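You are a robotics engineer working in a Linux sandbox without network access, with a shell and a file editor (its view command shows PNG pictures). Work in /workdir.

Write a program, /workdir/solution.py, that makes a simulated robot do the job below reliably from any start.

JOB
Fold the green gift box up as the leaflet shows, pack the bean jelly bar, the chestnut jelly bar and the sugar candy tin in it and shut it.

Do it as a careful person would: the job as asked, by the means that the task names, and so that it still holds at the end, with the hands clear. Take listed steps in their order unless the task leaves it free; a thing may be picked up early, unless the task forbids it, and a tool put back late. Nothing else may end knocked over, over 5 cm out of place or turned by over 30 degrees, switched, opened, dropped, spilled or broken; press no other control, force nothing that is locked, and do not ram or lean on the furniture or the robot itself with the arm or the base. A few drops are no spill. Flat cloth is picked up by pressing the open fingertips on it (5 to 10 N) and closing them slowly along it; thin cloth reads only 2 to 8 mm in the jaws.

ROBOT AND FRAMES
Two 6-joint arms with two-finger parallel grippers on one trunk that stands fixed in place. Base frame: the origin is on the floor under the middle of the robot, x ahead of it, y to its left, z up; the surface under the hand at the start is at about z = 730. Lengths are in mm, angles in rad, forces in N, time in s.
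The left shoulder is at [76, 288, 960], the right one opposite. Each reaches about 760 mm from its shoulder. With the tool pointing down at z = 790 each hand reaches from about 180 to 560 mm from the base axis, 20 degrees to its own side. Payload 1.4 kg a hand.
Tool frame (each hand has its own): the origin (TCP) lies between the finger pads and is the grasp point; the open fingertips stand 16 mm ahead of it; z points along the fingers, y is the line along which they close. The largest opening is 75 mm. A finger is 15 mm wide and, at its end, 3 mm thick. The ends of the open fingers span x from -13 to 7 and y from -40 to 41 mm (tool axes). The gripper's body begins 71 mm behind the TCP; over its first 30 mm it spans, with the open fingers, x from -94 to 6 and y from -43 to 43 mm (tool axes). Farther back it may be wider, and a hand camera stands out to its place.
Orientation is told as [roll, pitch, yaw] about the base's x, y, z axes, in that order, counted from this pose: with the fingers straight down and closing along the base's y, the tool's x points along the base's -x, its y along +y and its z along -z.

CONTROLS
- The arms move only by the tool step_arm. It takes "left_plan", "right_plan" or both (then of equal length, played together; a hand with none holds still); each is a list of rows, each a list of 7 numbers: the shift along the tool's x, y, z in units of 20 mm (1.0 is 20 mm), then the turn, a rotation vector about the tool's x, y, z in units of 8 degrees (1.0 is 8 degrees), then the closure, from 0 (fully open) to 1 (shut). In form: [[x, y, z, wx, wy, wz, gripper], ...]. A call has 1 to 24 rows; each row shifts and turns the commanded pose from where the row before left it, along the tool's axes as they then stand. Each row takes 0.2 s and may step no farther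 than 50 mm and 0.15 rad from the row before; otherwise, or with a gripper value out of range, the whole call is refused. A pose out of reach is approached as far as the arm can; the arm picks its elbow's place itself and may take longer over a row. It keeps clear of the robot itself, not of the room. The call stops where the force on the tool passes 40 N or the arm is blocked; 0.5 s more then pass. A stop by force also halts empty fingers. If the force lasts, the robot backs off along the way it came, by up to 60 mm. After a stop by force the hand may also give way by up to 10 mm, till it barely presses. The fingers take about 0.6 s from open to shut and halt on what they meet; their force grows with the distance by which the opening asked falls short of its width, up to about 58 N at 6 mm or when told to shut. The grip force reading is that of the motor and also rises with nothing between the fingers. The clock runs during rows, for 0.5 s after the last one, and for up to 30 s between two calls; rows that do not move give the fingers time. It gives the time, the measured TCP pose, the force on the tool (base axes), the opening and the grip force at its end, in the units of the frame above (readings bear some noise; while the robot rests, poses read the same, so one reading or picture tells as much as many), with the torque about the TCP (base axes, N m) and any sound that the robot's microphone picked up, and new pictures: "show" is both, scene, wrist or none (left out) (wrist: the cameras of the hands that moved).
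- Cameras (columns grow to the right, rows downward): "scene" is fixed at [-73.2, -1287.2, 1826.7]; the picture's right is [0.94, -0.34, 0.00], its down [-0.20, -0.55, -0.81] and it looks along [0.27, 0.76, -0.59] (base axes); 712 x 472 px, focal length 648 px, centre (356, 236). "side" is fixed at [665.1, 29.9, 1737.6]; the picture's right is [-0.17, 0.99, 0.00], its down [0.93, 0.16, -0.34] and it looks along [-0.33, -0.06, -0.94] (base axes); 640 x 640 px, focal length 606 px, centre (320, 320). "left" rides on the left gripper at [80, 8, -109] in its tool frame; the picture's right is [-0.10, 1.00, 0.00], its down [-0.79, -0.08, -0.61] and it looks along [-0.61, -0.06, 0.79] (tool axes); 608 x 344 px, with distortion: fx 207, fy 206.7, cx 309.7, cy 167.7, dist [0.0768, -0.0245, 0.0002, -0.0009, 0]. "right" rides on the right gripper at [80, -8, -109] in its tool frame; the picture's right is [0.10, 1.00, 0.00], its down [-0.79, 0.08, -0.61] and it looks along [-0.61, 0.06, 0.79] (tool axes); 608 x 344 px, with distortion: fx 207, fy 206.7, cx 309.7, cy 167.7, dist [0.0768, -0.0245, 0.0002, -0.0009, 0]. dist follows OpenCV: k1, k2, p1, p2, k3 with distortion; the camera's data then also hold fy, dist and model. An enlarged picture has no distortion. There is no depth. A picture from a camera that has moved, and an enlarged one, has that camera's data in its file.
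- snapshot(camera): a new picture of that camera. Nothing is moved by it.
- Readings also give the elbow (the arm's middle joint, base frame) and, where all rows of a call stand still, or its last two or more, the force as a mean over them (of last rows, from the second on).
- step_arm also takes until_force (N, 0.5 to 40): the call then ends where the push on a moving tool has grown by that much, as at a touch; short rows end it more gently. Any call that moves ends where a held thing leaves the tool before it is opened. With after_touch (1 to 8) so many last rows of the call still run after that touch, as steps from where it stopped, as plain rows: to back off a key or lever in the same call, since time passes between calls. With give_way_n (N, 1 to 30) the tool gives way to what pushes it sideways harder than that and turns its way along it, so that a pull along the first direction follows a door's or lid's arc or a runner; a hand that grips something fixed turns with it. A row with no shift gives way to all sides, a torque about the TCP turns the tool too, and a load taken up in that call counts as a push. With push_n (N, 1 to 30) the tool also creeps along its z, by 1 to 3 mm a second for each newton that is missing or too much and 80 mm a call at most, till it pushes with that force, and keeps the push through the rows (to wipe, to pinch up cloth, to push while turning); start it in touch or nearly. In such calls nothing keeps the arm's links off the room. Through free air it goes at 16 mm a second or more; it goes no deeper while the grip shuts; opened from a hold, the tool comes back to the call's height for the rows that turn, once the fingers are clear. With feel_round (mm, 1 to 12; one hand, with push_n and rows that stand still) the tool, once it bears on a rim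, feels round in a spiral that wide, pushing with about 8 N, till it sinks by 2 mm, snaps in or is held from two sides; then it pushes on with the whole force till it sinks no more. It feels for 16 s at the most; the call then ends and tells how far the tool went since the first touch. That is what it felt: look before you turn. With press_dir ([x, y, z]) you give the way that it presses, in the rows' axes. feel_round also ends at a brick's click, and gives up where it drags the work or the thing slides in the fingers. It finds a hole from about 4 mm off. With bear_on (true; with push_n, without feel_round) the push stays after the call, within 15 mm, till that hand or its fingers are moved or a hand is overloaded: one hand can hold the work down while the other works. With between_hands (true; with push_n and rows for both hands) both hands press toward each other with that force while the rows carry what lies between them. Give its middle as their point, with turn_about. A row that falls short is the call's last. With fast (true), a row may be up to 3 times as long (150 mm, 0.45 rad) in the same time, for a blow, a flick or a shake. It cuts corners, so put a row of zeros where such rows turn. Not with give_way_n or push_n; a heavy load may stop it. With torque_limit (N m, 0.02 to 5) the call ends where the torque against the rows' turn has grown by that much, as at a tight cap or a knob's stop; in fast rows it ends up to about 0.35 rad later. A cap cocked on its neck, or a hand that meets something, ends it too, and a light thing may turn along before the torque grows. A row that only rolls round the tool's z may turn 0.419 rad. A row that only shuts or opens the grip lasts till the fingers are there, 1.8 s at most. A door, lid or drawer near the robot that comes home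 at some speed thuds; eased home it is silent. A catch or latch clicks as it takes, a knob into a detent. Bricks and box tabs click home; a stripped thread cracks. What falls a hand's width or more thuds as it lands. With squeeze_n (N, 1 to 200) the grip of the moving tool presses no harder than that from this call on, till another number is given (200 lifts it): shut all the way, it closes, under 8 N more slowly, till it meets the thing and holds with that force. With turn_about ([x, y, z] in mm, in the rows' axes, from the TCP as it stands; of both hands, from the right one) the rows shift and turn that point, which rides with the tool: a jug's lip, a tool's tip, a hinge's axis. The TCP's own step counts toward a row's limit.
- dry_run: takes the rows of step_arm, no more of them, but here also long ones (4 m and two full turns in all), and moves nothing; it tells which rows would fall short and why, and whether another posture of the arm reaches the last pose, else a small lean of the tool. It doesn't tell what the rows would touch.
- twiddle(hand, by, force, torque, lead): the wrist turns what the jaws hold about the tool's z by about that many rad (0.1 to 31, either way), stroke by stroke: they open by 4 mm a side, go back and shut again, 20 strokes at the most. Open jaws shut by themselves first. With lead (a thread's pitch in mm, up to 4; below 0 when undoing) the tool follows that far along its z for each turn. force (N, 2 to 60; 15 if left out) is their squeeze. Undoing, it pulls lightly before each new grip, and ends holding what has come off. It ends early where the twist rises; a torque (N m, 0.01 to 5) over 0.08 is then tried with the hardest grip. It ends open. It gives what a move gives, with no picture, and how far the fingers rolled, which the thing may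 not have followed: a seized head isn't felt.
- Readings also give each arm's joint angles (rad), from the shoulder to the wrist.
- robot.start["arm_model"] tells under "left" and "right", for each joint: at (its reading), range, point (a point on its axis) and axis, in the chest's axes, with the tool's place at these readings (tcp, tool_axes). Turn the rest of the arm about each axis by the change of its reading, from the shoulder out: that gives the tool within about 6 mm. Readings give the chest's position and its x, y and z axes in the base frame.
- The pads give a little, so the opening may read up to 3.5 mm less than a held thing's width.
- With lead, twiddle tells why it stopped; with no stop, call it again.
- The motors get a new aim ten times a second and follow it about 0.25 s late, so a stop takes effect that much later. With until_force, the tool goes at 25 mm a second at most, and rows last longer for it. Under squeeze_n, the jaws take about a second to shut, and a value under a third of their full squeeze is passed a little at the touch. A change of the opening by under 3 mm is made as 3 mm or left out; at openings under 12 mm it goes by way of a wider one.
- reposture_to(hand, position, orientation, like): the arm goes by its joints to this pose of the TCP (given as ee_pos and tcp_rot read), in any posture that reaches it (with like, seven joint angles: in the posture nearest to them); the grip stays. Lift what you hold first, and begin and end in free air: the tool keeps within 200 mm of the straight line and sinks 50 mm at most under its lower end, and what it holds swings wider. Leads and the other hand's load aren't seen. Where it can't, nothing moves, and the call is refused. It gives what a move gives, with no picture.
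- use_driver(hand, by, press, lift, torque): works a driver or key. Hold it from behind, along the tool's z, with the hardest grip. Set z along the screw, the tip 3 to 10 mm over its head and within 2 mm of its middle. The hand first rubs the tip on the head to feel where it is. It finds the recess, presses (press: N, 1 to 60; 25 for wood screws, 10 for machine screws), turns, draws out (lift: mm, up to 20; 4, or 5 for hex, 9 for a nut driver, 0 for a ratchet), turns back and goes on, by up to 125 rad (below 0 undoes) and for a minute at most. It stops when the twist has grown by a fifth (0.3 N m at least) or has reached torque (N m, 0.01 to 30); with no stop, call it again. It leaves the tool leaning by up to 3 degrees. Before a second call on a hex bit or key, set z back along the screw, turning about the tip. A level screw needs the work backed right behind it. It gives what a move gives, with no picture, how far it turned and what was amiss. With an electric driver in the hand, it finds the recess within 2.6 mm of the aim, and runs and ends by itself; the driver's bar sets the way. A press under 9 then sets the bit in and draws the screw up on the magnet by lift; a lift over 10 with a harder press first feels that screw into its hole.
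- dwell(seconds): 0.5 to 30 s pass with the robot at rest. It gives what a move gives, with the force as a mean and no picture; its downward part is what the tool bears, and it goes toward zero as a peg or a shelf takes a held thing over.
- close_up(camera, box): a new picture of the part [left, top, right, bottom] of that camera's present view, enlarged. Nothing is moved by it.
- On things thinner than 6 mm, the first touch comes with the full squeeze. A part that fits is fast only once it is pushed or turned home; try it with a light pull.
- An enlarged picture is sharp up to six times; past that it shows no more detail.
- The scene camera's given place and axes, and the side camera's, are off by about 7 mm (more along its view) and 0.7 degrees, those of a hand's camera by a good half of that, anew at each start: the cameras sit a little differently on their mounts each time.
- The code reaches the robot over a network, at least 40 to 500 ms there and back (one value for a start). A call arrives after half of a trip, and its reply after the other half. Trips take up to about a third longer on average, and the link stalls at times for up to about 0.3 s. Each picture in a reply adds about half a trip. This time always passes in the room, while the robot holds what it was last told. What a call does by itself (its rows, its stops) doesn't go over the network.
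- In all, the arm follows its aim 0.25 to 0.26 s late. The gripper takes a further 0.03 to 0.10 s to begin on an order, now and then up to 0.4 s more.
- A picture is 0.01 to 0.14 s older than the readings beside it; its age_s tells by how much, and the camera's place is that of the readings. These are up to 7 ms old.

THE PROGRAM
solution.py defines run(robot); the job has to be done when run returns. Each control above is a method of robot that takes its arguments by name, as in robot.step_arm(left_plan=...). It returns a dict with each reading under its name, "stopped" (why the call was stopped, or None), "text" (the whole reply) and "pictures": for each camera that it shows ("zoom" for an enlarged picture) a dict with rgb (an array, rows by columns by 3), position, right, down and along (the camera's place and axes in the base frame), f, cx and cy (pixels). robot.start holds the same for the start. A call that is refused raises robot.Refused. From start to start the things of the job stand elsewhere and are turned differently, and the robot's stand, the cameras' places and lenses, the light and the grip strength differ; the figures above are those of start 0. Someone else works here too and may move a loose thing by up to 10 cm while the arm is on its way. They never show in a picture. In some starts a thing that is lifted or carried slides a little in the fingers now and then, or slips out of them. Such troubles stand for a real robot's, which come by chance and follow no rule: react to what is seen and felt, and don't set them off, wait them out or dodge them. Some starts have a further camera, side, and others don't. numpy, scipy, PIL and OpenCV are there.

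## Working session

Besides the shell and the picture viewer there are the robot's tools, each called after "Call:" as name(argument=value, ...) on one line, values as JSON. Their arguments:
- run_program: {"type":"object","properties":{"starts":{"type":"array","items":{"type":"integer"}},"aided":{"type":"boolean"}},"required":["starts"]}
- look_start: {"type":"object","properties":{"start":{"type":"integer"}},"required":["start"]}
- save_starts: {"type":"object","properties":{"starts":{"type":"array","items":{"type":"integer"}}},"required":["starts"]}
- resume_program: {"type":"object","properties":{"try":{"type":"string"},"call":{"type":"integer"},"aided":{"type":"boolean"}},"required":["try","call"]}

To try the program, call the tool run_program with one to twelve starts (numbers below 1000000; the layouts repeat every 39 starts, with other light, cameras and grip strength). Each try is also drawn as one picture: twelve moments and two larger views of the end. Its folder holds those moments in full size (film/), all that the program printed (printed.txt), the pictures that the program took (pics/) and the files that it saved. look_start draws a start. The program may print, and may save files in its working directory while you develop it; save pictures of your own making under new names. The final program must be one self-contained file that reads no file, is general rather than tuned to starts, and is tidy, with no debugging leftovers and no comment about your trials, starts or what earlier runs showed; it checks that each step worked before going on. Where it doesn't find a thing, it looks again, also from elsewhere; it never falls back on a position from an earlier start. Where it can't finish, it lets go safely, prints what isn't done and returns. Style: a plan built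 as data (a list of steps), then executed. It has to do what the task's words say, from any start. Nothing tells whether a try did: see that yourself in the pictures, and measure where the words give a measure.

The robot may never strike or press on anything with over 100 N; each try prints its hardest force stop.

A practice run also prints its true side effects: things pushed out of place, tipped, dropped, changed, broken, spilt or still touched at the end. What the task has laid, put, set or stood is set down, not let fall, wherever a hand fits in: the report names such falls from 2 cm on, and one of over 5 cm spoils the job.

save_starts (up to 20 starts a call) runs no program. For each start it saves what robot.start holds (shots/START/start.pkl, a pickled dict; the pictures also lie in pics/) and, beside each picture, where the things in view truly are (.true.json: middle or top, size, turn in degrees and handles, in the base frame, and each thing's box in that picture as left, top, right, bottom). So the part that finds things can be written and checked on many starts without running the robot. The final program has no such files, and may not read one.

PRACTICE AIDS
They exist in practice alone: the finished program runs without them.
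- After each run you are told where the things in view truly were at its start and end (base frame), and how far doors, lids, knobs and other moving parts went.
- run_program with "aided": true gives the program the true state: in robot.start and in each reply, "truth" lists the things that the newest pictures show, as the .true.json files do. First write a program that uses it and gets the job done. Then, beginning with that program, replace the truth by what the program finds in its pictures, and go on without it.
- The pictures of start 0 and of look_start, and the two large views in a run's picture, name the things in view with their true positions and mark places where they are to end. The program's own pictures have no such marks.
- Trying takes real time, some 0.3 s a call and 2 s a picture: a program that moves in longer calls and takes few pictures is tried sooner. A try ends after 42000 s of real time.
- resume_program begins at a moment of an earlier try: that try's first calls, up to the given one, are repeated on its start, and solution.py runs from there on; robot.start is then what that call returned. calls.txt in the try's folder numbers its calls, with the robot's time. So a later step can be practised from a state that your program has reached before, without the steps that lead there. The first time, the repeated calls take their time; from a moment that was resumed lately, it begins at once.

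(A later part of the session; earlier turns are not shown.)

```bash
cd /workdir && cat src/a_geom.py src/b_arm.py src/c_blank.py
```

```text
import re
from collections import namedtuple
from functools import lru_cache
from itertools import product

import cv2
import numpy as np
from scipy.optimize import least_squares
from scipy.spatial import cKDTree
from scipy.spatial.transform import Rotation

# ---------------------------------------------------------------- geometry

TABLE = 730.0
HANDS = {"left": 1, "right": -1}
DOWN = np.diag([-1.0, 1.0, -1.0])
UP = np.array([0.0, 0.0, 1.0])


def vec(*values):
    return np.array(values, float)


def unit(v):
    return v / np.linalg.norm(v, axis=-1, keepdims=True)


def turn(rotation):
    return cv2.Rodrigues(np.array(rotation, float))[0]


def rotvec(matrix):
    return cv2.Rodrigues(np.ascontiguousarray(matrix))[0].ravel()


def rx(deg):
    return turn([np.radians(deg), 0, 0])


def ry(deg):
    return turn([0, np.radians(deg), 0])


def rz(deg):
    return turn([0, 0, np.radians(deg)])


def wrap(deg, period=360.0):
    return (deg + period / 2) % period - period / 2


def frame(p=(0, 0, 0), R=np.eye(3)):
    T = np.eye(4)
    T[:3, :3], T[:3, 3] = R, p
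    return T


def inverse(T):
    return frame(-T[:3, :3].T @ T[:3, 3], T[:3, :3].T)


def carry(T, points):
    return np.asarray(points, float) @ T[:3, :3].T + T[:3, 3]


def about(point, R):
    return frame(point - R @ point, R)


def yaw_of(T):
    return np.degrees(np.arctan2(T[1, 0], T[0, 0]))


def on_table(x, y, yaw=0.0):
    return frame((x, y, TABLE), rz(yaw))


def level(T):
    return on_table(*T[:2, 3], yaw_of(T))


def inside(polygon, points):
    """Which of the plane points lie within the polygon."""
    a, b = polygon, np.roll(polygon, -1, 0)
    x, y = points[:, :1], points[:, 1:2]
    spans = (a[:, 1] > y) != (b[:, 1] > y)
    cross = a[:, 0] + (y - a[:, 1]) * (b[:, 0] - a[:, 0]) / (b[:, 1] - a[:, 1] + 1e-12)
    return (spans & (x < cross)).sum(1) % 2 == 1


# ---------------------------------------------------------------- the arms

UPPER_ARM, FOREARM, WRIST, BEND = 264.0, 252.24, 74.0, np.radians(13.76)
TOOL = vec(44, 0, 166.3)
JOINT_LOW = np.radians([-140, -86, 25, -84, -84, -114])
JOINT_HIGH = np.radians([140, 116, 170, 84, 84, 114])
CHEST_FRONT, CHEST_BOTTOM = 185.0, 810.0
SHOULDER_TORQUE = 6200.0  # N mm; with more, the shoulder lags so far that the arm counts as blocked
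STIFFNESS = vec(80, 80, 80, 10, 10, 10) * 1000.0


def arm_chain(hand, q):
    """The tool's frame, and a point on each joint's axis with that axis."""
    heading = turn([0, 0, q[0]])
    pitch = q[1] + q[2] + q[3]
    along = lambda angle: heading @ vec(np.sin(angle), 0, np.cos(angle))
    foot = vec(60, 300 * HANDS[hand], 960)
    shoulder = foot + 20 * heading[:, 0]
    elbow = shoulder + UPPER_ARM * along(q[1])
    cuff = elbow + FOREARM * along(q[1] + q[2] - BEND)
    wrist = cuff + WRIST * along(pitch)
    R4 = heading @ turn([0, pitch - np.pi, 0])
    R5 = R4 @ turn([q[4], 0, 0])
    R = R5 @ turn([0, 0, q[5]]) @ DOWN
    points = np.array([foot, shoulder, elbow, cuff, wrist, wrist])
    axes = np.array([heading[:, 2], heading[:, 1], heading[:, 1], heading[:, 1], R4[:, 0], R5[:, 2]])
    return frame(wrist + R @ TOOL, R), points, axes


def forward(hand, q):
    return arm_chain(hand, q)[0]


def backward(hand, T):
    w = carry(T, -TOOL) - vec(60, 300 * HANDS[hand], 960)
    heading = np.arctan2(w[1], w[0])
    pitch, q4, q5 = Rotation.from_matrix(turn([0, 0, -heading]) @ T[:3, :3] @ DOWN).as_euler("YXZ")
    pitch += np.pi
    r, z = np.hypot(w[0], w[1]) - 20 - WRIST * np.sin(pitch), w[2] - WRIST * np.cos(pitch)
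    elbow = np.arccos(np.clip((r * r + z * z - UPPER_ARM ** 2 - FOREARM ** 2) / (2 * UPPER_ARM * FOREARM), -1, 1))
    shoulder = np.arctan2(r, z) - np.arctan2(FOREARM * np.sin(elbow), UPPER_ARM + FOREARM * np.cos(elbow))
    return vec(heading, shoulder, elbow + BEND, pitch - shoulder - elbow - BEND, q4, q5)


SAG = np.radians([0, 0.07, 0.04, 0.35, 0.4, 0])
PLAY = np.radians([0, 0, 0, 0.09, 0.06, 0])
FRICTION = np.radians([0.1, 0.27, 0.22, 0.09, 0.14, 0.15])
TIP = vec(1, 0, 16)
JAWS = 75.0


def droop(hand, q):
    """How far the links hang beyond their motors under their own weight."""
    T, points, axes = arm_chain(hand, q)
    centres = np.vstack([(points[1:4] + points[2:5]) / 2, carry(T, [(-44, 0, -150), (-40, 0, -90)])])
    levers = centres[:, None] - points
    torques = (axes[:, 1] * levers[..., 0] - axes[:, 0] * levers[..., 1]) * np.tri(5, 6, 1)
    torque = vec(1.2, 0.9, 0.45, 0.35, 0.6) @ torques * 0.00981
    return SAG * (torque - vec(0, 8.5, 4.2, 0, 0, 0)) + PLAY * np.tanh(torque / 0.05)


def read_frame(reply, hand):
    return frame(reply[hand + "_ee_pos"], Rotation.from_euler("xyz", reply[hand + "_tcp_rot"]).as_matrix() @ DOWN)


def camera_frame(picture):
    axes = np.array([picture["right"], picture["down"], picture["along"]]).T
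    return frame(picture["position"], Rotation.from_matrix(axes).as_matrix())


def corners(xs, ys, zs):
    return np.array([(x, y, z) for x in xs for y in ys for z in zs], float)


HAND_RIM = np.vstack([corners((-94, 7), (-44, 44), (-101, -62)), corners((-75, -13), (-31, 31), (-200, -140)),
                      corners((95,), (-20, 20), (-135, -95))])


def hand_pieces(gap):
    """The gripper as convex pieces, in tool axes."""
    sections = [((-5, 7), 3, 17), ((-24, 7), 8, -11), ((-60, 7), 26, -52), ((-90, 7), 29, -74)]
    pieces = [corners((-94, 7), (-44, 44), (-101, -62)), corners((-75, -13), (-31, 31), (-200, -101))]
    for s in (-1, 1):
        rings = [corners(xs, (s * gap / 2, s * (gap / 2 + thick)), [z]) for xs, thick, z in sections]
        pieces += [np.vstack(pair) for pair in zip(rings, rings[1:])]
    return pieces


CAMERA_PIECES = [corners((68, 95), (-20, 20), (-128, -98)), corners((-20, 70), (-8, 8), (-150, -125))]


@lru_cache(maxsize=None)
def hand_cloud(gap):
    """Points all through the gripper and its camera, in tool axes."""
    t = np.linspace(0, 1, 7)[:, None, None, None]
    points = np.vstack([(p[:, None] * t + p * (1 - t)).reshape(-1, 3) for p in hand_pieces(gap) + CAMERA_PIECES])
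    return points[np.unique(np.round(points / 7), axis=0, return_index=True)[1]]


BALL = unit(np.delete(corners(*[(-1, 0, 1)] * 3), 13, 0))


def arm_cloud(hand, q):
    """Points over the links and the wrist's motors."""
    _, (_, shoulder, elbow, cuff, wrist, _), axes = arm_chain(hand, q)
    balls = [(centre, 53) for end in (shoulder, cuff) for centre in np.linspace(elbow, end, 9)] + [(elbow, 64)]
    balls += [(centre, 40) for centre in np.linspace(wrist, wrist + 68 * axes[4], 3)]
    return np.vstack([centre + radius * BALL for centre, radius in balls])


def skeleton(hand, q):
    """Points along the links from the elbow to the wrist."""
    points = arm_chain(hand, q)[1]
    return np.vstack([np.linspace(points[2], points[3], 12), np.linspace(points[3], points[4], 4)])


class Arm:
    """One arm, with the errors that lie between its readings and the truth."""

    def __init__(self, hand, reply):
        self.hand = hand
        self.errors = np.zeros(15)  # joint offsets, shift of the foot, shift and turn of the camera
        self.command = read_frame(reply, hand)
        self.read_mount = inverse(self.command) @ camera_frame(reply["pictures"][hand])
        self.heading = np.zeros(6)
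        self.adrift = True

    def tool(self, q, errors=None):
        e = self.errors if errors is None else errors
        return frame(e[6:9]) @ forward(self.hand, q + e[:6] + droop(self.hand, q))

    def mount(self, errors=None):
        e = self.errors if errors is None else errors
        return self.read_mount @ frame(e[9:12], turn(e[12:15]))

    def motors(self, T, force=np.zeros(3), point=TIP):
        """The motor angles that bring the tool to T and make it push with that force at that point."""
        q = backward(self.hand, frame(-self.errors[6:9]) @ T)
        reached, points, axes = arm_chain(self.hand, q)
        torque = np.cross(axes, carry(reached, point) - points) @ force
        q = q - self.errors[:6]
        return q - droop(self.hand, q) + torque * (1 / STIFFNESS + SAG / 1000)

    def room(self, T, force=np.zeros(3), point=TIP):
        """How many degrees the joints are from their limits at T, or how many mm the hand is from the chest."""
        q = np.array([self.motors(T), self.motors(T, force, point)])
        rim = carry(T, HAND_RIM)
        chest = np.maximum(rim[:, 0] - CHEST_FRONT, CHEST_BOTTOM - rim[:, 2])
        return min(np.degrees(np.minimum(q - JOINT_LOW, JOINT_HIGH - q)).min(), chest.min())


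# ---------------------------------------------------------------- the blank
# Box frame: origin on the table under the middle of the floor panel, u toward the lid, v to the left.

CARD = 3.0


def mirrored(half):
    return half + [(u, -v) for u, v in reversed(half)]


def blank_panels():
    """name -> (parent, point on the crease, axis about which it folds up, outline)"""
    panels = {
        "floor": (None, (0, 0), (0, 1), mirrored([(-59.1, 81.5), (59.2, 81.5)])),
        "front wall": ("floor", (-59.1, 0), (0, 1), mirrored([(-100, 83), (-59.1, 83)])),
        "wall top": ("front wall", (-100, 0), (0, 1), mirrored([(-106.9, 78.8), (-100, 79.2)])),
        "inner wall": ("wall top", (-106.9, 0), (0, 1), mirrored(
            [(-146.3, 27), (-149.3, 30), (-149.3, 60), (-146.3, 63.5), (-146.3, 75.7), (-106.9, 78.8)])),
        "back wall": ("floor", (59.2, 0), (0, -1), mirrored([(59.2, 81.5), (100, 81.5)])),
        "lid": ("back wall", (100, 0), (0, -1), mirrored([(100, 77), (208.7, 77)])),
        "lid flap": ("lid", (208.7, 0), (0, -1), mirrored([(208.7, 72.2), (241.3, 60.8)])),
    }
    for name, s in HANDS.items():
        pairs = {
            " side": ("floor", (0, 81.5), (s, 0), [(-55.8, 81.5), (-55.8, 122.7), (55.8, 122.7), (55.8, 81.5)]),
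            " front ear": (name + " side", (-55.8, 100), (0, 1),
                           [(-55.8, 84.8), (-109, 84.8), (-109, 110.2), (-89.8, 120.5), (-55.8, 120.5)]),
            " back ear": (name + " side", (55.8, 100), (0, -1),
                          [(55.8, 120.5), (84.4, 120.5), (103.9, 110.3), (103.9, 84.8), (55.8, 84.8)]),
            " lid wing": ("lid", (150, 77), (s, 0),
                          [(107.3, 77), (108, 83.2), (111.2, 88.5), (119.5, 96.8), (130.2, 103.7),
                           (142.8, 110), (189, 110), (202.4, 77)]),
        }
        for part, (parent, (u, v), axis, outline) in pairs.items():
            panels[name + part] = (parent, (u, s * v), axis, [(a, s * b) for a, b in outline])
    return {name: (parent, vec(*point, CARD / 2), vec(*axis, 0), np.array(outline, float))
            for name, (parent, point, axis, outline) in panels.items()}


PANELS = blank_panels()
NAMES = list(PANELS)
CREASES = NAMES[1:]


def lineage(name):
    return [] if name == "floor" else [name] + lineage(PANELS[name][0])


def panel_frames(box, folds):
    """Where each panel's flat coordinates lie, given the box's frame and the folds in degrees."""
    frames = {"floor": box}
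    for name in CREASES:
        parent, point, axis, _ = PANELS[name]
        frames[name] = frames[parent] @ about(point, turn(axis * np.radians(folds[name])))
    return frames


def cut_edges(spacing=3.0):
    """Points along the cut edges of the blank: their panels, flat places and outward normals."""
    owners, places, normals = [], [], []
    for index, name in enumerate(NAMES):
        outline = PANELS[name][3]
        for a, b in zip(outline, np.roll(outline, -1, 0)):
            count = int(np.linalg.norm(b - a) / spacing)
            if count < 2:
                continue
            points = a + np.outer((np.arange(count) + 0.5) / count, b - a)
            normal = unit(vec(a[1] - b[1], b[0] - a[0]))
            if inside(outline, (a + b)[None] / 2 + 0.5 * normal)[0]:
                normal = -normal
            cut = ~np.any([inside(panel[3], points + 0.5 * normal) for panel in PANELS.values()], 0)
            owners += [index] * cut.sum()
            places += list(points[cut])
            normals += [normal] * cut.sum()
    return np.array(owners), np.array(places), np.array(normals)


EDGE_PANEL, EDGE_PLACE, EDGE_NORMAL = cut_edges()
MIDDLE = vec(46, 0, 0)


def blank_cloud(box, folds):
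    """Points all over the card."""
    grid = corners(np.arange(-148, 242, 6), np.arange(-120, 121, 6), [CARD / 2])
    return np.vstack([carry(T, grid[inside(PANELS[name][3], grid[:, :2])]) for name, T in panel_frames(box, folds).items()])


def between(start, goal):
    """Poses of the flat blank as its middle goes straight from one pose to the other and it turns evenly."""
    a, b, twist = carry(start, MIDDLE), carry(goal, MIDDLE), wrap(yaw_of(goal) - yaw_of(start))
    count = 2 + int(max(abs(twist) / 8, np.linalg.norm(b - a) / 25))
    return [frame(a + (b - a) * t, rz(yaw_of(start) + twist * t)) @ frame(-MIDDLE) for t in np.linspace(0, 1, count)]


def slide_spots(poses):
    """A spot on the blank for each hand that stays within its reach, and apart from the other, in all poses."""
    spots = corners(np.arange(-130, 231, 20), np.arange(-100, 101, 20), [CARD])
    spots = spots[np.any([inside(panel[3], spots[:, :2]) for panel in PANELS.values()], 0)
                  & (np.linalg.norm(spots[:, None, :2] - EDGE_PLACE, axis=2).min(1) > 14)]
    places = np.array([carry(pose, spots)[:, :2] for pose in poses])
    ease = [np.minimum(500 - np.linalg.norm(places - (30, 245 * s), axis=2), places[..., 0] - 280).min(0)
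            for s in HANDS.values()]
    apart = (places[:, :, None, 1] - places[:, None, :, 1]).min(0) - 70
    span = np.linalg.norm(spots[:, None] - spots, axis=2)
    score = np.minimum(np.minimum(ease[0][:, None], ease[1]), np.minimum(apart, 30)) + np.minimum(span, 230) / 4
    return spots[list(np.unravel_index(score.argmax(), score.shape))]
```

```bash
cd /workdir && cat src/e_rig.py
```

```text
# ---------------------------------------------------------------- moving and looking

class Unfinished(Exception):
    """A step could not be done."""


class Halted(Exception):
    """A move was cut short."""


# A place for a point of the tool, with the tool's axes, the jaws' gap and the force to push with.
Aim = namedtuple("Aim", "place axes gap force point")


def aim(base, place, yaw=0.0, lean=(0, 0), gap=0.0, force=(0, 0, 0), finger=0):
    """An aim given in the frame base; lean tips the wrist toward its x and y, finger picks a pad by its side."""
    axes = turn(np.radians([-lean[1], lean[0], 0])) @ rz(yaw) @ DOWN
    return Aim(carry(base, place), base[:3, :3] @ axes, gap, base[:3, :3] @ vec(*force), TIP + (0, finger * gap / 2, 0))


def tool_frame(target):
    return frame(target.place - target.axes @ target.point, target.axes)


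def blend(a, b, t):
    mixed = Aim(*(x + (y - x) * t for x, y in zip(a, b)))
    angles = [Rotation.from_matrix(target.axes @ DOWN).as_euler("XYZ") for target in (a, b)]
    return mixed._replace(axes=Rotation.from_euler("XYZ", angles[0] + (angles[1] - angles[0]) * t).as_matrix() @ DOWN)


def raised(target, height):
    """The same aim without its push, at least that high over the table."""
    return target._replace(place=vec(*target.place[:2], max(target.place[2], TABLE + height)), force=np.zeros(3))


WORLD = frame((0, 0, TABLE))


class Rig:
    """The robot, moved by where its hands truly are."""

    def __init__(self, robot):
        self.robot, self.reply = robot, robot.start
        self.arms = {hand: Arm(hand, robot.start) for hand in HANDS}
        self.aims = {hand: self.reached(hand) for hand in HANDS}
        self.clicks = 0

    def joints(self, hand):
        return backward(hand, read_frame(self.reply, hand))

    def tool(self, hand):
        return self.arms[hand].tool(self.joints(hand))

    def gap(self, hand):
        return float(np.clip(self.reply[hand + "_grip_width"], 0, JAWS))

    def reached(self, hand):
        T = self.tool(hand)
        return Aim(carry(T, TIP), T[:3, :3], self.gap(hand), np.zeros(3), TIP)

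    def eased(self, hand, target):
        """The target, leaned as little as it takes to bring it within the arm's reach."""
        leans = [(0, 0)] + [(size * x, size * y) for size in range(5, 41, 5) for x, y in ((-1, 0), (0, 1), (0, -1), (1, 0))]
        options = (target._replace(axes=turn(np.radians([-y, x, 0])) @ target.axes) for x, y in leans)
        return next((option for option in options if self.room(hand, option) > 1), target)

    def room(self, hand, target):
        return self.arms[hand].room(tool_frame(target), target.force, target.point)

    def bulk(self, hand, target):
        """The room that an arm takes up at that aim, but for the fingertips."""
        arm, T, points = self.arms[hand], tool_frame(target), hand_cloud(round(target.gap))
        links = arm_cloud(hand, arm.motors(T, target.force, target.point))
        return np.vstack([carry(T, points[points[:, 2] < -10]), links])

    def clearance(self, paths):
        """How near the arms come to each other between the first and the last but one of these aims."""
        nearest = 30
        for stage, t in product(range(len(next(iter(paths.values()))) - 2), np.linspace(0.15, 0.85, 6)):
            left, right = (self.bulk(hand, blend(*paths[hand][stage:stage + 2], t) if hand in paths else self.aims[hand]) for hand in HANDS)
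            nearest = min(nearest, cKDTree(left).query(right, distance_upper_bound=30)[0].min())
        return round(nearest)

    def posture(self, hand, place, force, obstacles):
        """The easiest way for the shut fingers to press on a place while the hand keeps clear of the obstacles."""
        tree = cKDTree(obstacles)

        def merit(yaw, lean):
            target = aim(frame(), place, yaw, lean, 0, force)
            points = self.bulk(hand, target)
            clear = min(tree.query(points, distance_upper_bound=25)[0].min(), points[:, 2].min() - TABLE, 25)
            return min(clear - 10, 3 * self.room(hand, target)) + clear / 5 - np.hypot(*lean) / 8 - abs(yaw) / 40, target

        s = HANDS[hand]
        choices = product(s * np.arange(-90, 61, 30), product((-20, -10, 0, 10), s * np.arange(0, 41, 10)))
        m, c = max(((merit(*choice), choice) for choice in choices), key=lambda option: option[0][0]); log('   posture', hand, round(m[0]), int(c[0]), vec(*c[1]))
        return m[1]

    def row_count(self, hand, a, b, speed):
        swing = np.abs(backward(hand, tool_frame(b)) - backward(hand, tool_frame(a)))
        seconds = max(np.linalg.norm(b.place - a.place) / speed,
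                      np.linalg.norm(rotvec(a.axes.T @ b.axes)) / 0.6, swing[5] / 0.6, swing[:3].max() / 0.7,
                      np.linalg.norm(b.force - a.force) / 15, abs(b.gap - a.gap) / (2 * speed))
        return max(1, int(np.ceil(seconds / 0.2)))

    def rows(self, hand, targets):
        arm, rows = self.arms[hand], []
        before = arm.motors(tool_frame(self.aims[hand]), self.aims[hand].force, self.aims[hand].point)
        for target in targets:
            q = arm.motors(tool_frame(target), target.force, target.point)
            arm.heading = np.clip(arm.heading + (q - before) / FRICTION, -1, 1)
            step = inverse(arm.command) @ forward(hand, q + FRICTION * arm.heading)
            shift, twist = step[:3, 3], rotvec(step[:3, :3])
            shift *= min(1, 49 / (np.linalg.norm(shift) + 1e-9))
            twist *= min(1, 0.148 / (np.linalg.norm(twist) + 1e-9))
            rows.append(np.r_[shift / 20, np.degrees(twist) / 8, np.clip(1 - target.gap / JAWS, 0, 1)].tolist())
            arm.command, before = arm.command @ frame(shift, turn(twist)), q
        return rows

    def move(self, paths, speed=120.0, carrying=False, **options):
        """Take each hand through its aims, together; card that slides out of the jaws does not end the move."""
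        tracks = {hand: [] for hand in paths}
        for stage in zip(*paths.values()):
            starts = [tracks[hand][-1] if tracks[hand] else self.aims[hand] for hand in paths]
            count = max(self.row_count(*leg, speed) for leg in zip(paths, starts, stage))
            for hand, a, b in zip(paths, starts, stage):
                tracks[hand] += [blend(a, b, (k + 1) / count) for k in range(count)]
        length, done, restarts = len(next(iter(tracks.values()))), 0, 0
        while done < length:
            count = int(np.ceil((length - done) / np.ceil((length - done) / 21)))
            stop = self.play({hand: track[done:done + count] for hand, track in tracks.items()}, options)
            if stop:
                restarts += 1
                if carrying or restarts > 3 or "held thing" not in stop:
                    raise Halted(stop)
                count = int(np.clip(int(re.search(r"row (\d+)", stop)[1]) - 2, 0, count - 1))
                self.aims.update({hand: track[done + count] for hand, track in tracks.items()})
            done += count

    def play(self, tracks, options):
        """Send one call's worth of aims; returns why it was cut short, if it was."""
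        plans = {}
        for hand, track in tracks.items():
            targets = [blend(self.aims[hand], track[0], 0.35)] + track
            targets[-1:] = [blend(targets[-2], targets[-1], t) for t in (0.6, 0.9, 1)]
            plans[hand + "_plan"] = self.rows(hand, targets)
            self.aims[hand] = targets[-1]
        self.reply = self.robot.step_arm(**plans, **options)
        self.clicks += "click" in self.reply["text"]
        short = sum(float(mm) + 100 * float(rad) for mm, rad in re.findall(r"short by ([\d.]+) mm and ([\d.]+) rad", self.reply["text"]))
        stop = self.reply["stopped"] or ("a pose was out of reach" if short > 25 else None)
        for hand in tracks:
            self.arms[hand].adrift |= bool(stop or short)
            if stop:
                self.arms[hand].command = read_frame(self.reply, hand)
        return stop

    def anchor(self, hand):
        """In free air, make the robot's own command equal to the one that is kept here."""
        arm = self.arms[hand]
        if arm.adrift:
            angles = Rotation.from_matrix(arm.command[:3, :3] @ DOWN).as_euler("xyz")
            try:
                self.reply = self.robot.reposture_to(hand=hand, position=arm.command[:3, 3].tolist(),
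                                                     orientation=angles.tolist(), like=self.reply[hand + "_joint angles"])
                arm.adrift = False
            except self.robot.Refused:
                pass

    def wait(self, seconds):
        self.reply = self.robot.dwell(seconds=seconds)
        self.clicks += "click" in self.reply["text"]

    def view(self, hand, margin=3):
        """A picture from that hand's camera, with the hands masked."""
        arm = self.arms[hand]
        view = View(self.robot.snapshot(camera=hand)["pictures"][hand])
        view.hand, view.joints = hand, backward(hand, view.camera @ inverse(arm.read_mount))
        view.camera = arm.tool(view.joints) @ arm.mount()
        for other in HANDS:
            own = other == hand
            pieces = hand_pieces(self.gap(other)) + ([] if own else [corners((-20, 100), (-22, 22), (-150, -95))])
            for piece in pieces:
                view.hide(carry(arm.tool(view.joints) if own else self.tool(other), piece), margin if own else 2 * margin)
        if self.aims[hand].force.any():
            view.doubt = 3 * view.doubt
        return view
```

```bash
cd /workdir && cat src/f_job.py
```

```text
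# ---------------------------------------------------------------- the job

OTHER = {"left": "right", "right": "left"}
ROLLED = 7.2  # the rolled front wall, as the jaws should take it

# A line on the table in the bench frame, with the hand that works across it and how that hand is turned.
Line = namedtuple("Line", "hand point outward yaw tilt")
# A hand's path; steer, if given, yields it piece by piece, according to where the hand has got to.
Stroke = namedtuple("Stroke", "path speed hold steer", defaults=[0, None])


def cis(deg):
    return np.exp(1j * np.radians(deg))


def underside(radius, fold):
    """A point under a flap that is folded so far, as out from its crease + up * 1j."""
    return (radius - 0.5j * CARD) * cis(fold) + 0.5j * CARD


def sided(hand, base, place, yaw=0.0, lean=(0, 0), gap=0.0, force=(0, 0, 0), finger=0):
    """An aim written for the left hand, mirrored for the right one."""
    s = HANDS[hand]
    return aim(base, vec(*place) * (1, s, 1), s * yaw, (lean[0], s * lean[1]), gap, vec(*force) * (1, s, 1), s * finger)


class Job:
    def __init__(self, robot):
        self.rig = Rig(robot)
        self.box, self.folds = None, dict(FLAT)

    def move(self, speed=120.0, options=None, **paths):
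        return self.rig.move(paths, speed, **(options or {}))

    def travel(self, options=None, **targets):
        """Go up, across above the card and down to the targets, swinging as wide as keeps the hands apart."""
        height = max(75, blank_cloud(frame(), self.folds)[:, 2].max() + 30)

        def route(width):
            paths = {}
            for hand, target in targets.items():
                start, end = raised(self.rig.aims[hand], height), raised(target, height)
                wide = [via._replace(place=blend(start, end, t).place + (0, width * HANDS[hand], 0)) for via, t in ((start, 0.1), (end, 0.9))]
                paths[hand] = [self.rig.eased(hand, via) for via in [start] + wide * bool(width) + [end, target]]
            return paths

        routes = []
        for width in (0, 30, 60, 100, 150):
            routes.append((self.rig.clearance(route(width)), -width))
            if routes[-1][0] > 14:
                break
        self.move(160, options, **route(-max(routes)[1]))

    def park(self, *hands):
        self.travel(**{hand: sided(hand, WORLD, (340, 270, 190), 0, (5, 20), JAWS) for hand in hands})
        for hand in hands:
            self.rig.anchor(hand)

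    def survey(self):
        """Find the blank and use it as a target to learn where the hands truly are."""
        rig = self.rig
        self.park(*HANDS)
        sightings, views = [], {hand: [rig.view(hand, 10)] for hand in HANDS}
        for hand in HANDS:
            sighting = sight_blank(views[hand][0], search_blank(views[hand][0]))
            if sighting:
                sightings.append(sighting)
        view, relative, _ = sightings[0]
        T = view.camera @ inverse(relative)
        self.box = frame((T[0, 3], T[1, 3], TABLE), rz(np.degrees(np.arctan2(T[1, 0], T[0, 0]))))
        self.box, _ = calibrate(rig.arms, sightings, self.box, [])
        middle = frame(np.clip(carry(self.box, (30, 0, 0)), (370, -70, TABLE), (430, 70, TABLE)))
        poses = [((0, 100, 130), 0, (15, 10)), ((-20, 70, 100), -75, (0, -5)), ((20, -10, 90), -15, (-20, 30)),
                 ((-10, 50, 100), 55, (5, 25))]
        for hand in HANDS:
            for place, yaw, lean in poses:
                self.move(160, **{hand: [sided(hand, middle, place, yaw, lean, JAWS)]})
                view = rig.view(hand, 10)
                views[hand].append(view)
                sighting = sight_blank(view, [self.box]) or sight_blank(view, search_blank(view))
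                if sighting:
                    sightings.append(sighting)
            self.park(hand)
        self.box, _ = calibrate(rig.arms, sightings, self.box, [])
        for _ in range(2):
            marks = [(views[hand][0], finger_marks(rig.arms[hand], views[hand])) for hand in HANDS]
            self.box, misfit = calibrate(rig.arms, sightings, self.box, marks)
        rig.aims = {hand: rig.reached(hand) for hand in HANDS}
        log('misfit', misfit)

    @property
    def bench(self):
        """The working frame: under the middle of the floor panel, x toward the left side, y toward the front wall."""
        return level(self.box) @ frame(R=rz(90))

    def at(self, *place_and_posture, **more):
        return aim(self.bench, *place_and_posture, **more)

    def look(self, hands, loose=None):
        """Measure the box anew from these hands; loose gives the range of each crease that may have moved far."""
        views = [self.rig.view(hand) for hand in hands]
        fit = track_blank(views, self.box, self.folds, loose or {})
        show(self, views, fit)
        if trusted(fit):
            self.box, self.folds = fit.box, fit.folds
        return trusted(fit)

    def slide(self, goal):
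        """With a fingertip of each hand on the flat blank, slide and turn it to the goal."""
        poses = between(level(self.box), goal)
        spots = slide_spots(poses)
        paths = {}
        for hand, spot in zip(HANDS, spots):
            places = np.array([carry(pose, spot) for pose in poses]) - (0, 0, TABLE)
            drags = 2.2 * unit(np.gradient(places, axis=0) + 1e-6)
            paths[hand] = [aim(WORLD, place, 0, (-5, 18 * HANDS[hand]), 0, drag + (0, 0, -5))
                           for place, drag in zip(places, drags)]
        self.travel(**{hand: raised(path[0], 12) for hand, path in paths.items()})
        self.move(40, **{hand: [path[0]._replace(force=vec(0, 0, -5))] for hand, path in paths.items()})
        self.move(60, **paths)
        self.move(40, **{hand: [path[-1]._replace(force=vec(0, 0, -5)), raised(path[-1], 12)] for hand, path in paths.items()})
        self.box = goal

    def watch(self, y=0.0, loose=None):
        """Lift both hands over that part of the box and measure it."""
        base = frame(carry(self.bench, (0, y, 0)))
        self.travel(**{hand: sided(hand, base, (-15 * HANDS[hand], 85, 155), 0, (10, 14), JAWS) for hand in HANDS})
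        return self.look(HANDS, loose)

    def work(self, hand, strokes, spot, shapes=(), press=18, before=0):
        """Pin the card at spot with the other hand while this one makes its strokes, so many of them before the pin is set."""
        rig, holder = self.rig, OTHER[hand]
        strokes = [stroke._replace(path=[rig.eased(hand, target) for target in stroke.path]) for stroke in strokes]
        arm = [rig.bulk(hand, target) for stroke in strokes for target in stroke.path[::2] + stroke.path[-1:]]
        card = [blank_cloud(*shape) for shape in [(self.box, self.folds), *shapes][before:]]
        place = carry(self.bench, (*spot, CARD)[:3])
        press = min(press, SHOULDER_TORQUE / np.linalg.norm(place[:2] - (80, 290 * HANDS[holder])))
        lift = 35 if before else 14
        pin = rig.posture(holder, place, -press * UP, np.vstack(arm + [points - lift * UP for points in (arm[0], arm[-1])] + card))
        touch, above = raised(pin, 0), raised(pin, place[2] - TABLE + lift)
        self.travel(**{hand: strokes[0].path[0], holder: above})
        for k, (path, speed, hold, steer) in enumerate(strokes):
            if k == before:
                self.move(50, **{holder: [touch, pin]})
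            for piece in steer() if steer else [path]:
                counter = [pin._replace(force=vec(*-0.55 * target.force[:2], -press)) if k >= before else above for target in piece]
                self.move(speed, **{hand: [rig.eased(hand, target) for target in piece], holder: counter})
            where(self, hand)
            if hold:
                rig.wait(hold)
        self.move(50, **{holder: [touch, above]})

    def pad(self, line, place, lean, gap, force=0j, finger=1):
        """An aim for the outer (1) or inner (-1) finger pad; place and force are given as out from the line + up * 1j."""
        outward = vec(*line.outward, 0)
        side = finger * np.sign(rz(line.yaw)[:, 1] @ outward)
        return self.at(vec(*line.point, place.imag) + place.real * outward, line.yaw,
                       (lean * outward - line.tilt * rz(line.yaw)[:, 0])[:2], gap, force.real * outward + force.imag * UP, side)

    def heave(self, line, length, spot, angle, bite=7.0, follow=0.8, lean=8):
        """Pin a lying flap and lift the far edge of the blank by friction, so that the flap's crease takes a set."""
        def pose(fold, inward, onward, clear=0.0):
            return self.pad(line, underside(length + clear, fold), lean - follow * fold, 64, complex(-inward, onward) * cis(fold))

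        load = 0.2 + 200 / length
        hinge = about(carry(self.bench, (*line.point, 0)), turn(self.bench[:3, :3] @ np.cross((*line.outward, 0), UP) * np.radians(angle)))
        self.work(line.hand, [
            Stroke([raised(pose(0, 0, 0, 6), 12), pose(0, 0, -3, 4), pose(0, bite + 1, -4), pose(0, bite, -3)], 40),
            Stroke([pose(fold, bite, load * min(1, fold / 13)) for fold in (0.3, 1, 3, *np.linspace(8, angle, 6))], 45),
            Stroke([pose(2 * angle / 3, bite, load), pose(angle / 3, bite, 0), pose(angle / 3, 0, 0), pose(angle / 3, 0, 0, 20)], 80),
        ], spot, [(hinge @ self.box, self.folds)])

    def alone(self, hand, strokes):
        """Make strokes with one hand while the other stays out of the way."""
        self.park(OTHER[hand])
        self.travel(**{hand: self.rig.eased(hand, strokes[0].path[0])})
        for path, speed, hold, _ in strokes:
            self.move(speed, **{hand: [self.rig.eased(hand, target) for target in path]})
            where(self, hand)
            if hold:
                self.rig.wait(hold)

    def handling(self, wall, thickness, legs, follow=1.0):
        """Strokes that pinch a standing wall, take it through each leg's motions and let go."""
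        def pose(motion, gap, height=20):
            target = self.pad(wall, height * 1j, 0, gap, finger=0)
            return target._replace(place=carry(motion, target.place), axes=turn(follow * rotvec(motion[:3, :3])) @ target.axes)

        still, shut, last = frame(), thickness - 2.2, legs[-1][-1]
        return ([Stroke([pose(still, 44, 55), pose(still, 44), pose(still, shut)], 50, 0.5)]
                + [Stroke([pose(motion, shut) for motion in leg], 60, 0.5) for leg in legs]
                + [Stroke([pose(last, 30), pose(last, 30, 60)], 70)])

    def shift(self, wall, goal):
        """Slide the box to the goal by a standing wall."""
        start = level(self.box)
        self.alone(wall.hand, self.handling(wall, CARD, [[pose @ inverse(start) for pose in between(start, goal)]]))
        self.box = goal

    def rock(self, wall, name, spot, angle, thickness=CARD, follow=0.7):
        """Tip the box by a standing wall over the crease of a flap that stays down, so that the crease takes a set."""
        pivot, axis = carry(self.box, PANELS[name][1]), -self.box[:3, :3] @ np.radians(PANELS[name][2])
        legs = [[about(pivot, turn(tip * axis)) for tip in tips] for tips in (np.linspace(0, angle, 6), np.linspace(angle, 5, 4))]
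        strokes = self.handling(wall, thickness, legs, follow)
        if spot:
            self.work(wall.hand, strokes, spot, [(legs[0][-1] @ self.box, self.folds)], 14)
        else:
            self.alone(wall.hand, strokes)

    def sweep(self, line, name, length, torque, spot, end, hold=0, scoop=15, gap=64):
        """Put a finger, leaning by scoop, under a flap that stands off the table and fold the flap to end."""
        lifted = name == "lid flap" and self.folds[name] < 15
        start, overlap = 18 if lifted else self.folds[name], max(13, length / 8)

        def pose(fold, clear=0.0, load=1.0, ground=3.5):
            lean = np.interp(fold, (20, 75), (scoop, 15))
            lever = np.interp(fold, (75 - lean, 90 - lean), (length, length - overlap))
            slant = cis(max(fold, 90 - lean))
            tip = underside(length, fold)
            tip -= min((tip.imag - ground) / slant.imag, overlap) * slant
            rise = min(90 - fold, lean + 10)
            force = load * torque / (lever * cis(fold + rise).imag)
            return self.pad(line, tip + clear, lean, gap, -force * cis(-rise))

        def miss(target):
            offset = self.bench[:3, :3].T @ (carry(self.rig.tool(line.hand), target.point) - target.place)
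            return complex(offset[:2] @ line.outward, offset[2])

        def steer():
            ground = 4.0 + (np.clip(miss(entry).imag, -3, 4) if grounded else 0)
            fold, load, folds = start, 0.75, np.arange(start, 181, 2)
            for _ in range(16):
                goal = min(end, fold + 20)
                yield [pose(part, 0, load, ground) for part in (fold + 3, (fold + goal) / 2, goal)]
                fold = min(folds, key=lambda part: abs(miss(pose(part, 0, 0, ground))))
                load = np.clip(load + (goal - fold) * min(length, 60) ** 2 / (1500 * torque), 0.2, 2.2)
                log('      steer', round(goal), round(fold), round(load, 2), np.round(miss(pose(fold, 0, 0, ground)), 1), round(ground, 1))
                if fold > end - 4:
                    break

        back, away, entry = min(end, 100), scoop * 2 / 3, pose(start, 0 if lifted else 6, 0)
        grounded = entry.place[2] < TABLE + 4
        self.work(line.hand, [
            Stroke([raised(pose(start, away + 2, 0), 14), pose(start, away, 0, 7), entry._replace(force=-2 * grounded * UP)], 40),
            Stroke([pose(fold) for fold in np.linspace(start, end, 20)], max(30, length / 3), hold, steer),
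            Stroke([pose(fold, 0, load) for fold, load in zip(np.linspace(end, back, 4), (0.5, 0.4, 0.3, 0.2))]
                   + [pose(back - 25, 8, 0), raised(pose(back - 25, 12, 0), length + 15)], 60),
        ], spot, [(self.box, {**self.folds, "back wall": 0, name: fold}) for fold in (min(end, 90), end)], before=int(lifted))

    def tuck(self, hand, name, spot, end, hold=0):
        """Swing a standing ear inward, pushing low on it with the flat or the back of the shut fingers."""
        u, v = np.sign(PANELS[name][1][:2])
        upright = {**self.folds, PANELS[name][0]: 86}

        def pose(fold, clear=0.0, force=1.1):
            T = inverse(self.bench) @ panel_frames(self.box, {**upright, name: fold})[name]
            outward = unit(vec(*-T[:2, 2], 0))
            yaw = HANDS[hand] * np.clip(v * (fold - 90), 0, 65)
            back, flat = rz(yaw).T[:2]
            place = carry(T, (u * 94, v * 94, 0)) + outward * (7 * abs(outward @ back) + 3.5 * abs(outward @ flat) + clear)
            return self.at(place, yaw, (3 * outward + 12 * (outward @ flat) * flat)[:2], 0, -force * outward)

        start = self.folds[name]
        self.work(hand, [
            Stroke([pose(start - 15, 12, 0)] + [pose(fold) for fold in np.linspace(start, end, 17)], 40, hold),
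            Stroke([pose(end - 20, 0, 0.7), pose(100, 0, 0), pose(80, 4, 0), raised(pose(80, 6, 0), 60)], 60),
        ], spot, [(self.box, {**self.folds, name: end})], 14)

    def roll(self, line, spot):
        """Raise the front wall, bend the inner wall over it with one finger and pinch it home against the other."""
        wall, bend = self.folds["front wall"], self.folds["wall top"] + self.folds["inner wall"]

        def pose(wall, bend, push, clear=0.0):
            way, top = wall + bend, underside(40.9, wall)
            lean = np.interp(way, (60, 130, 180, 210), (35, 20, 18, 0))
            edge = 40.9 * cis(wall) + 6.9 * cis(wall + min(0.8 * bend, 90)) + underside(39.4, way)
            tip = edge - min(13, edge.imag - 3) * cis(max(way, 101 - lean)) + np.interp(way, (120, 180), (3, 0)) + clear
            gap = np.interp(bend, (0, 30, 80, 120), (-6, 10, 6, 0)) + (top - tip).real / cis(lean).real
            force = push * cis(90 + max(way, 90))
            return self.pad(line, tip, lean, max(gap, 0), complex(min(force.real, 0), force.imag), -1)

        def astride(gap, outer=CARD / 2, force=0j):
            return self.pad(line, outer - gap + 9j, 0, gap, force, -1)

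        rise = [pose(wall, bend, 0, 12), pose(wall, bend, 0)] + [pose(fold, bend, 1) for fold in np.linspace(wall + 12, 90, 8)]
        over = [pose(90, 12, 2.5), pose(90, 26, 4.5), pose(90, 45, 5.2), pose(90, 60, 5.6), pose(90, 75, 6), pose(90, 90, 7)]
        ease = [pose(86, 70, 2), pose(80, 50, 0)]
        down = [pose(86, 75, 3.5), pose(88, 90, 6), pose(88, 100, 7), pose(89, 115, 7.5), pose(90, 130, 8.5)]
        self.work(line.hand, [Stroke(rise + over, 40), Stroke(ease, 30), Stroke(down + [astride(28, force=-8j), astride(24, force=-2j)], 25)],
                  spot, [(self.box, {**self.folds, "front wall": 90, "wall top": top}) for top in (45, 90)])
        self.park(OTHER[line.hand])
        crown, apart = self.pad(line, -6 + 44j, 0, 0, -17j, 0), astride(20, 6.5)
        self.move(20, **{line.hand: [astride(6, -0.5)]}); where(self, line.hand)
        self.move(20, {"squeeze_n": 12}, **{line.hand: [astride(6, -0.5, -17j)] * 8}); where(self, line.hand)
        self.move(80, {"squeeze_n": 200}, **{line.hand: [astride(6, -0.5, -8j), apart, raised(apart, 52), raised(crown, 52), raised(crown, 0), crown, crown]}); where(self, line.hand)
        self.move(60, **{line.hand: [raised(crown, 0), raised(crown, 60)]})


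    def shut(self, line, spot):
        """Push the lid up and over with the shut fingers while the other hand holds the front wall down, then press it home."""
        wall, lid = self.folds["back wall"], self.folds["lid"]

        def pose(wall, lid, push, clear=0.0):
            way = wall + lid
            lean = np.interp(way, (50, 100), (35, 20))
            edge = 40.8 * cis(wall) + underside(108.7, way)
            tip = edge - 22 * cis(max(way, 101 - lean)) + np.interp(way, (120, 180), (3, 0)) + clear
            return self.pad(line, tip, lean, 0, push * cis(90 + max(way, 101 - lean)), 0)

        rise = [pose(wall, lid, 0, 20)] + [pose(fold, lid + 5, 1.3) for fold in np.linspace(wall, 90, 7)]
        over = [pose(90, fold, 2.4) for fold in np.linspace(lid + 12, 68, 9)]
        self.work(line.hand, [Stroke(rise, 60), Stroke(over, 50), Stroke([pose(90, 74, 3), pose(90, 80, 4)], 20),
                              Stroke([pose(90, 86, 5), pose(90, 90, 8)], 20)], spot, [(self.box, {**self.folds, "back wall": 90, "lid": 60})])
        self.move(30, **{line.hand: [pose(90, 90, 13)] * 3}); where(self, line.hand)
        self.move(40, **{line.hand: [pose(90, 90, 0), raised(pose(90, 90, 0), 110)]}); where(self, line.hand)
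```

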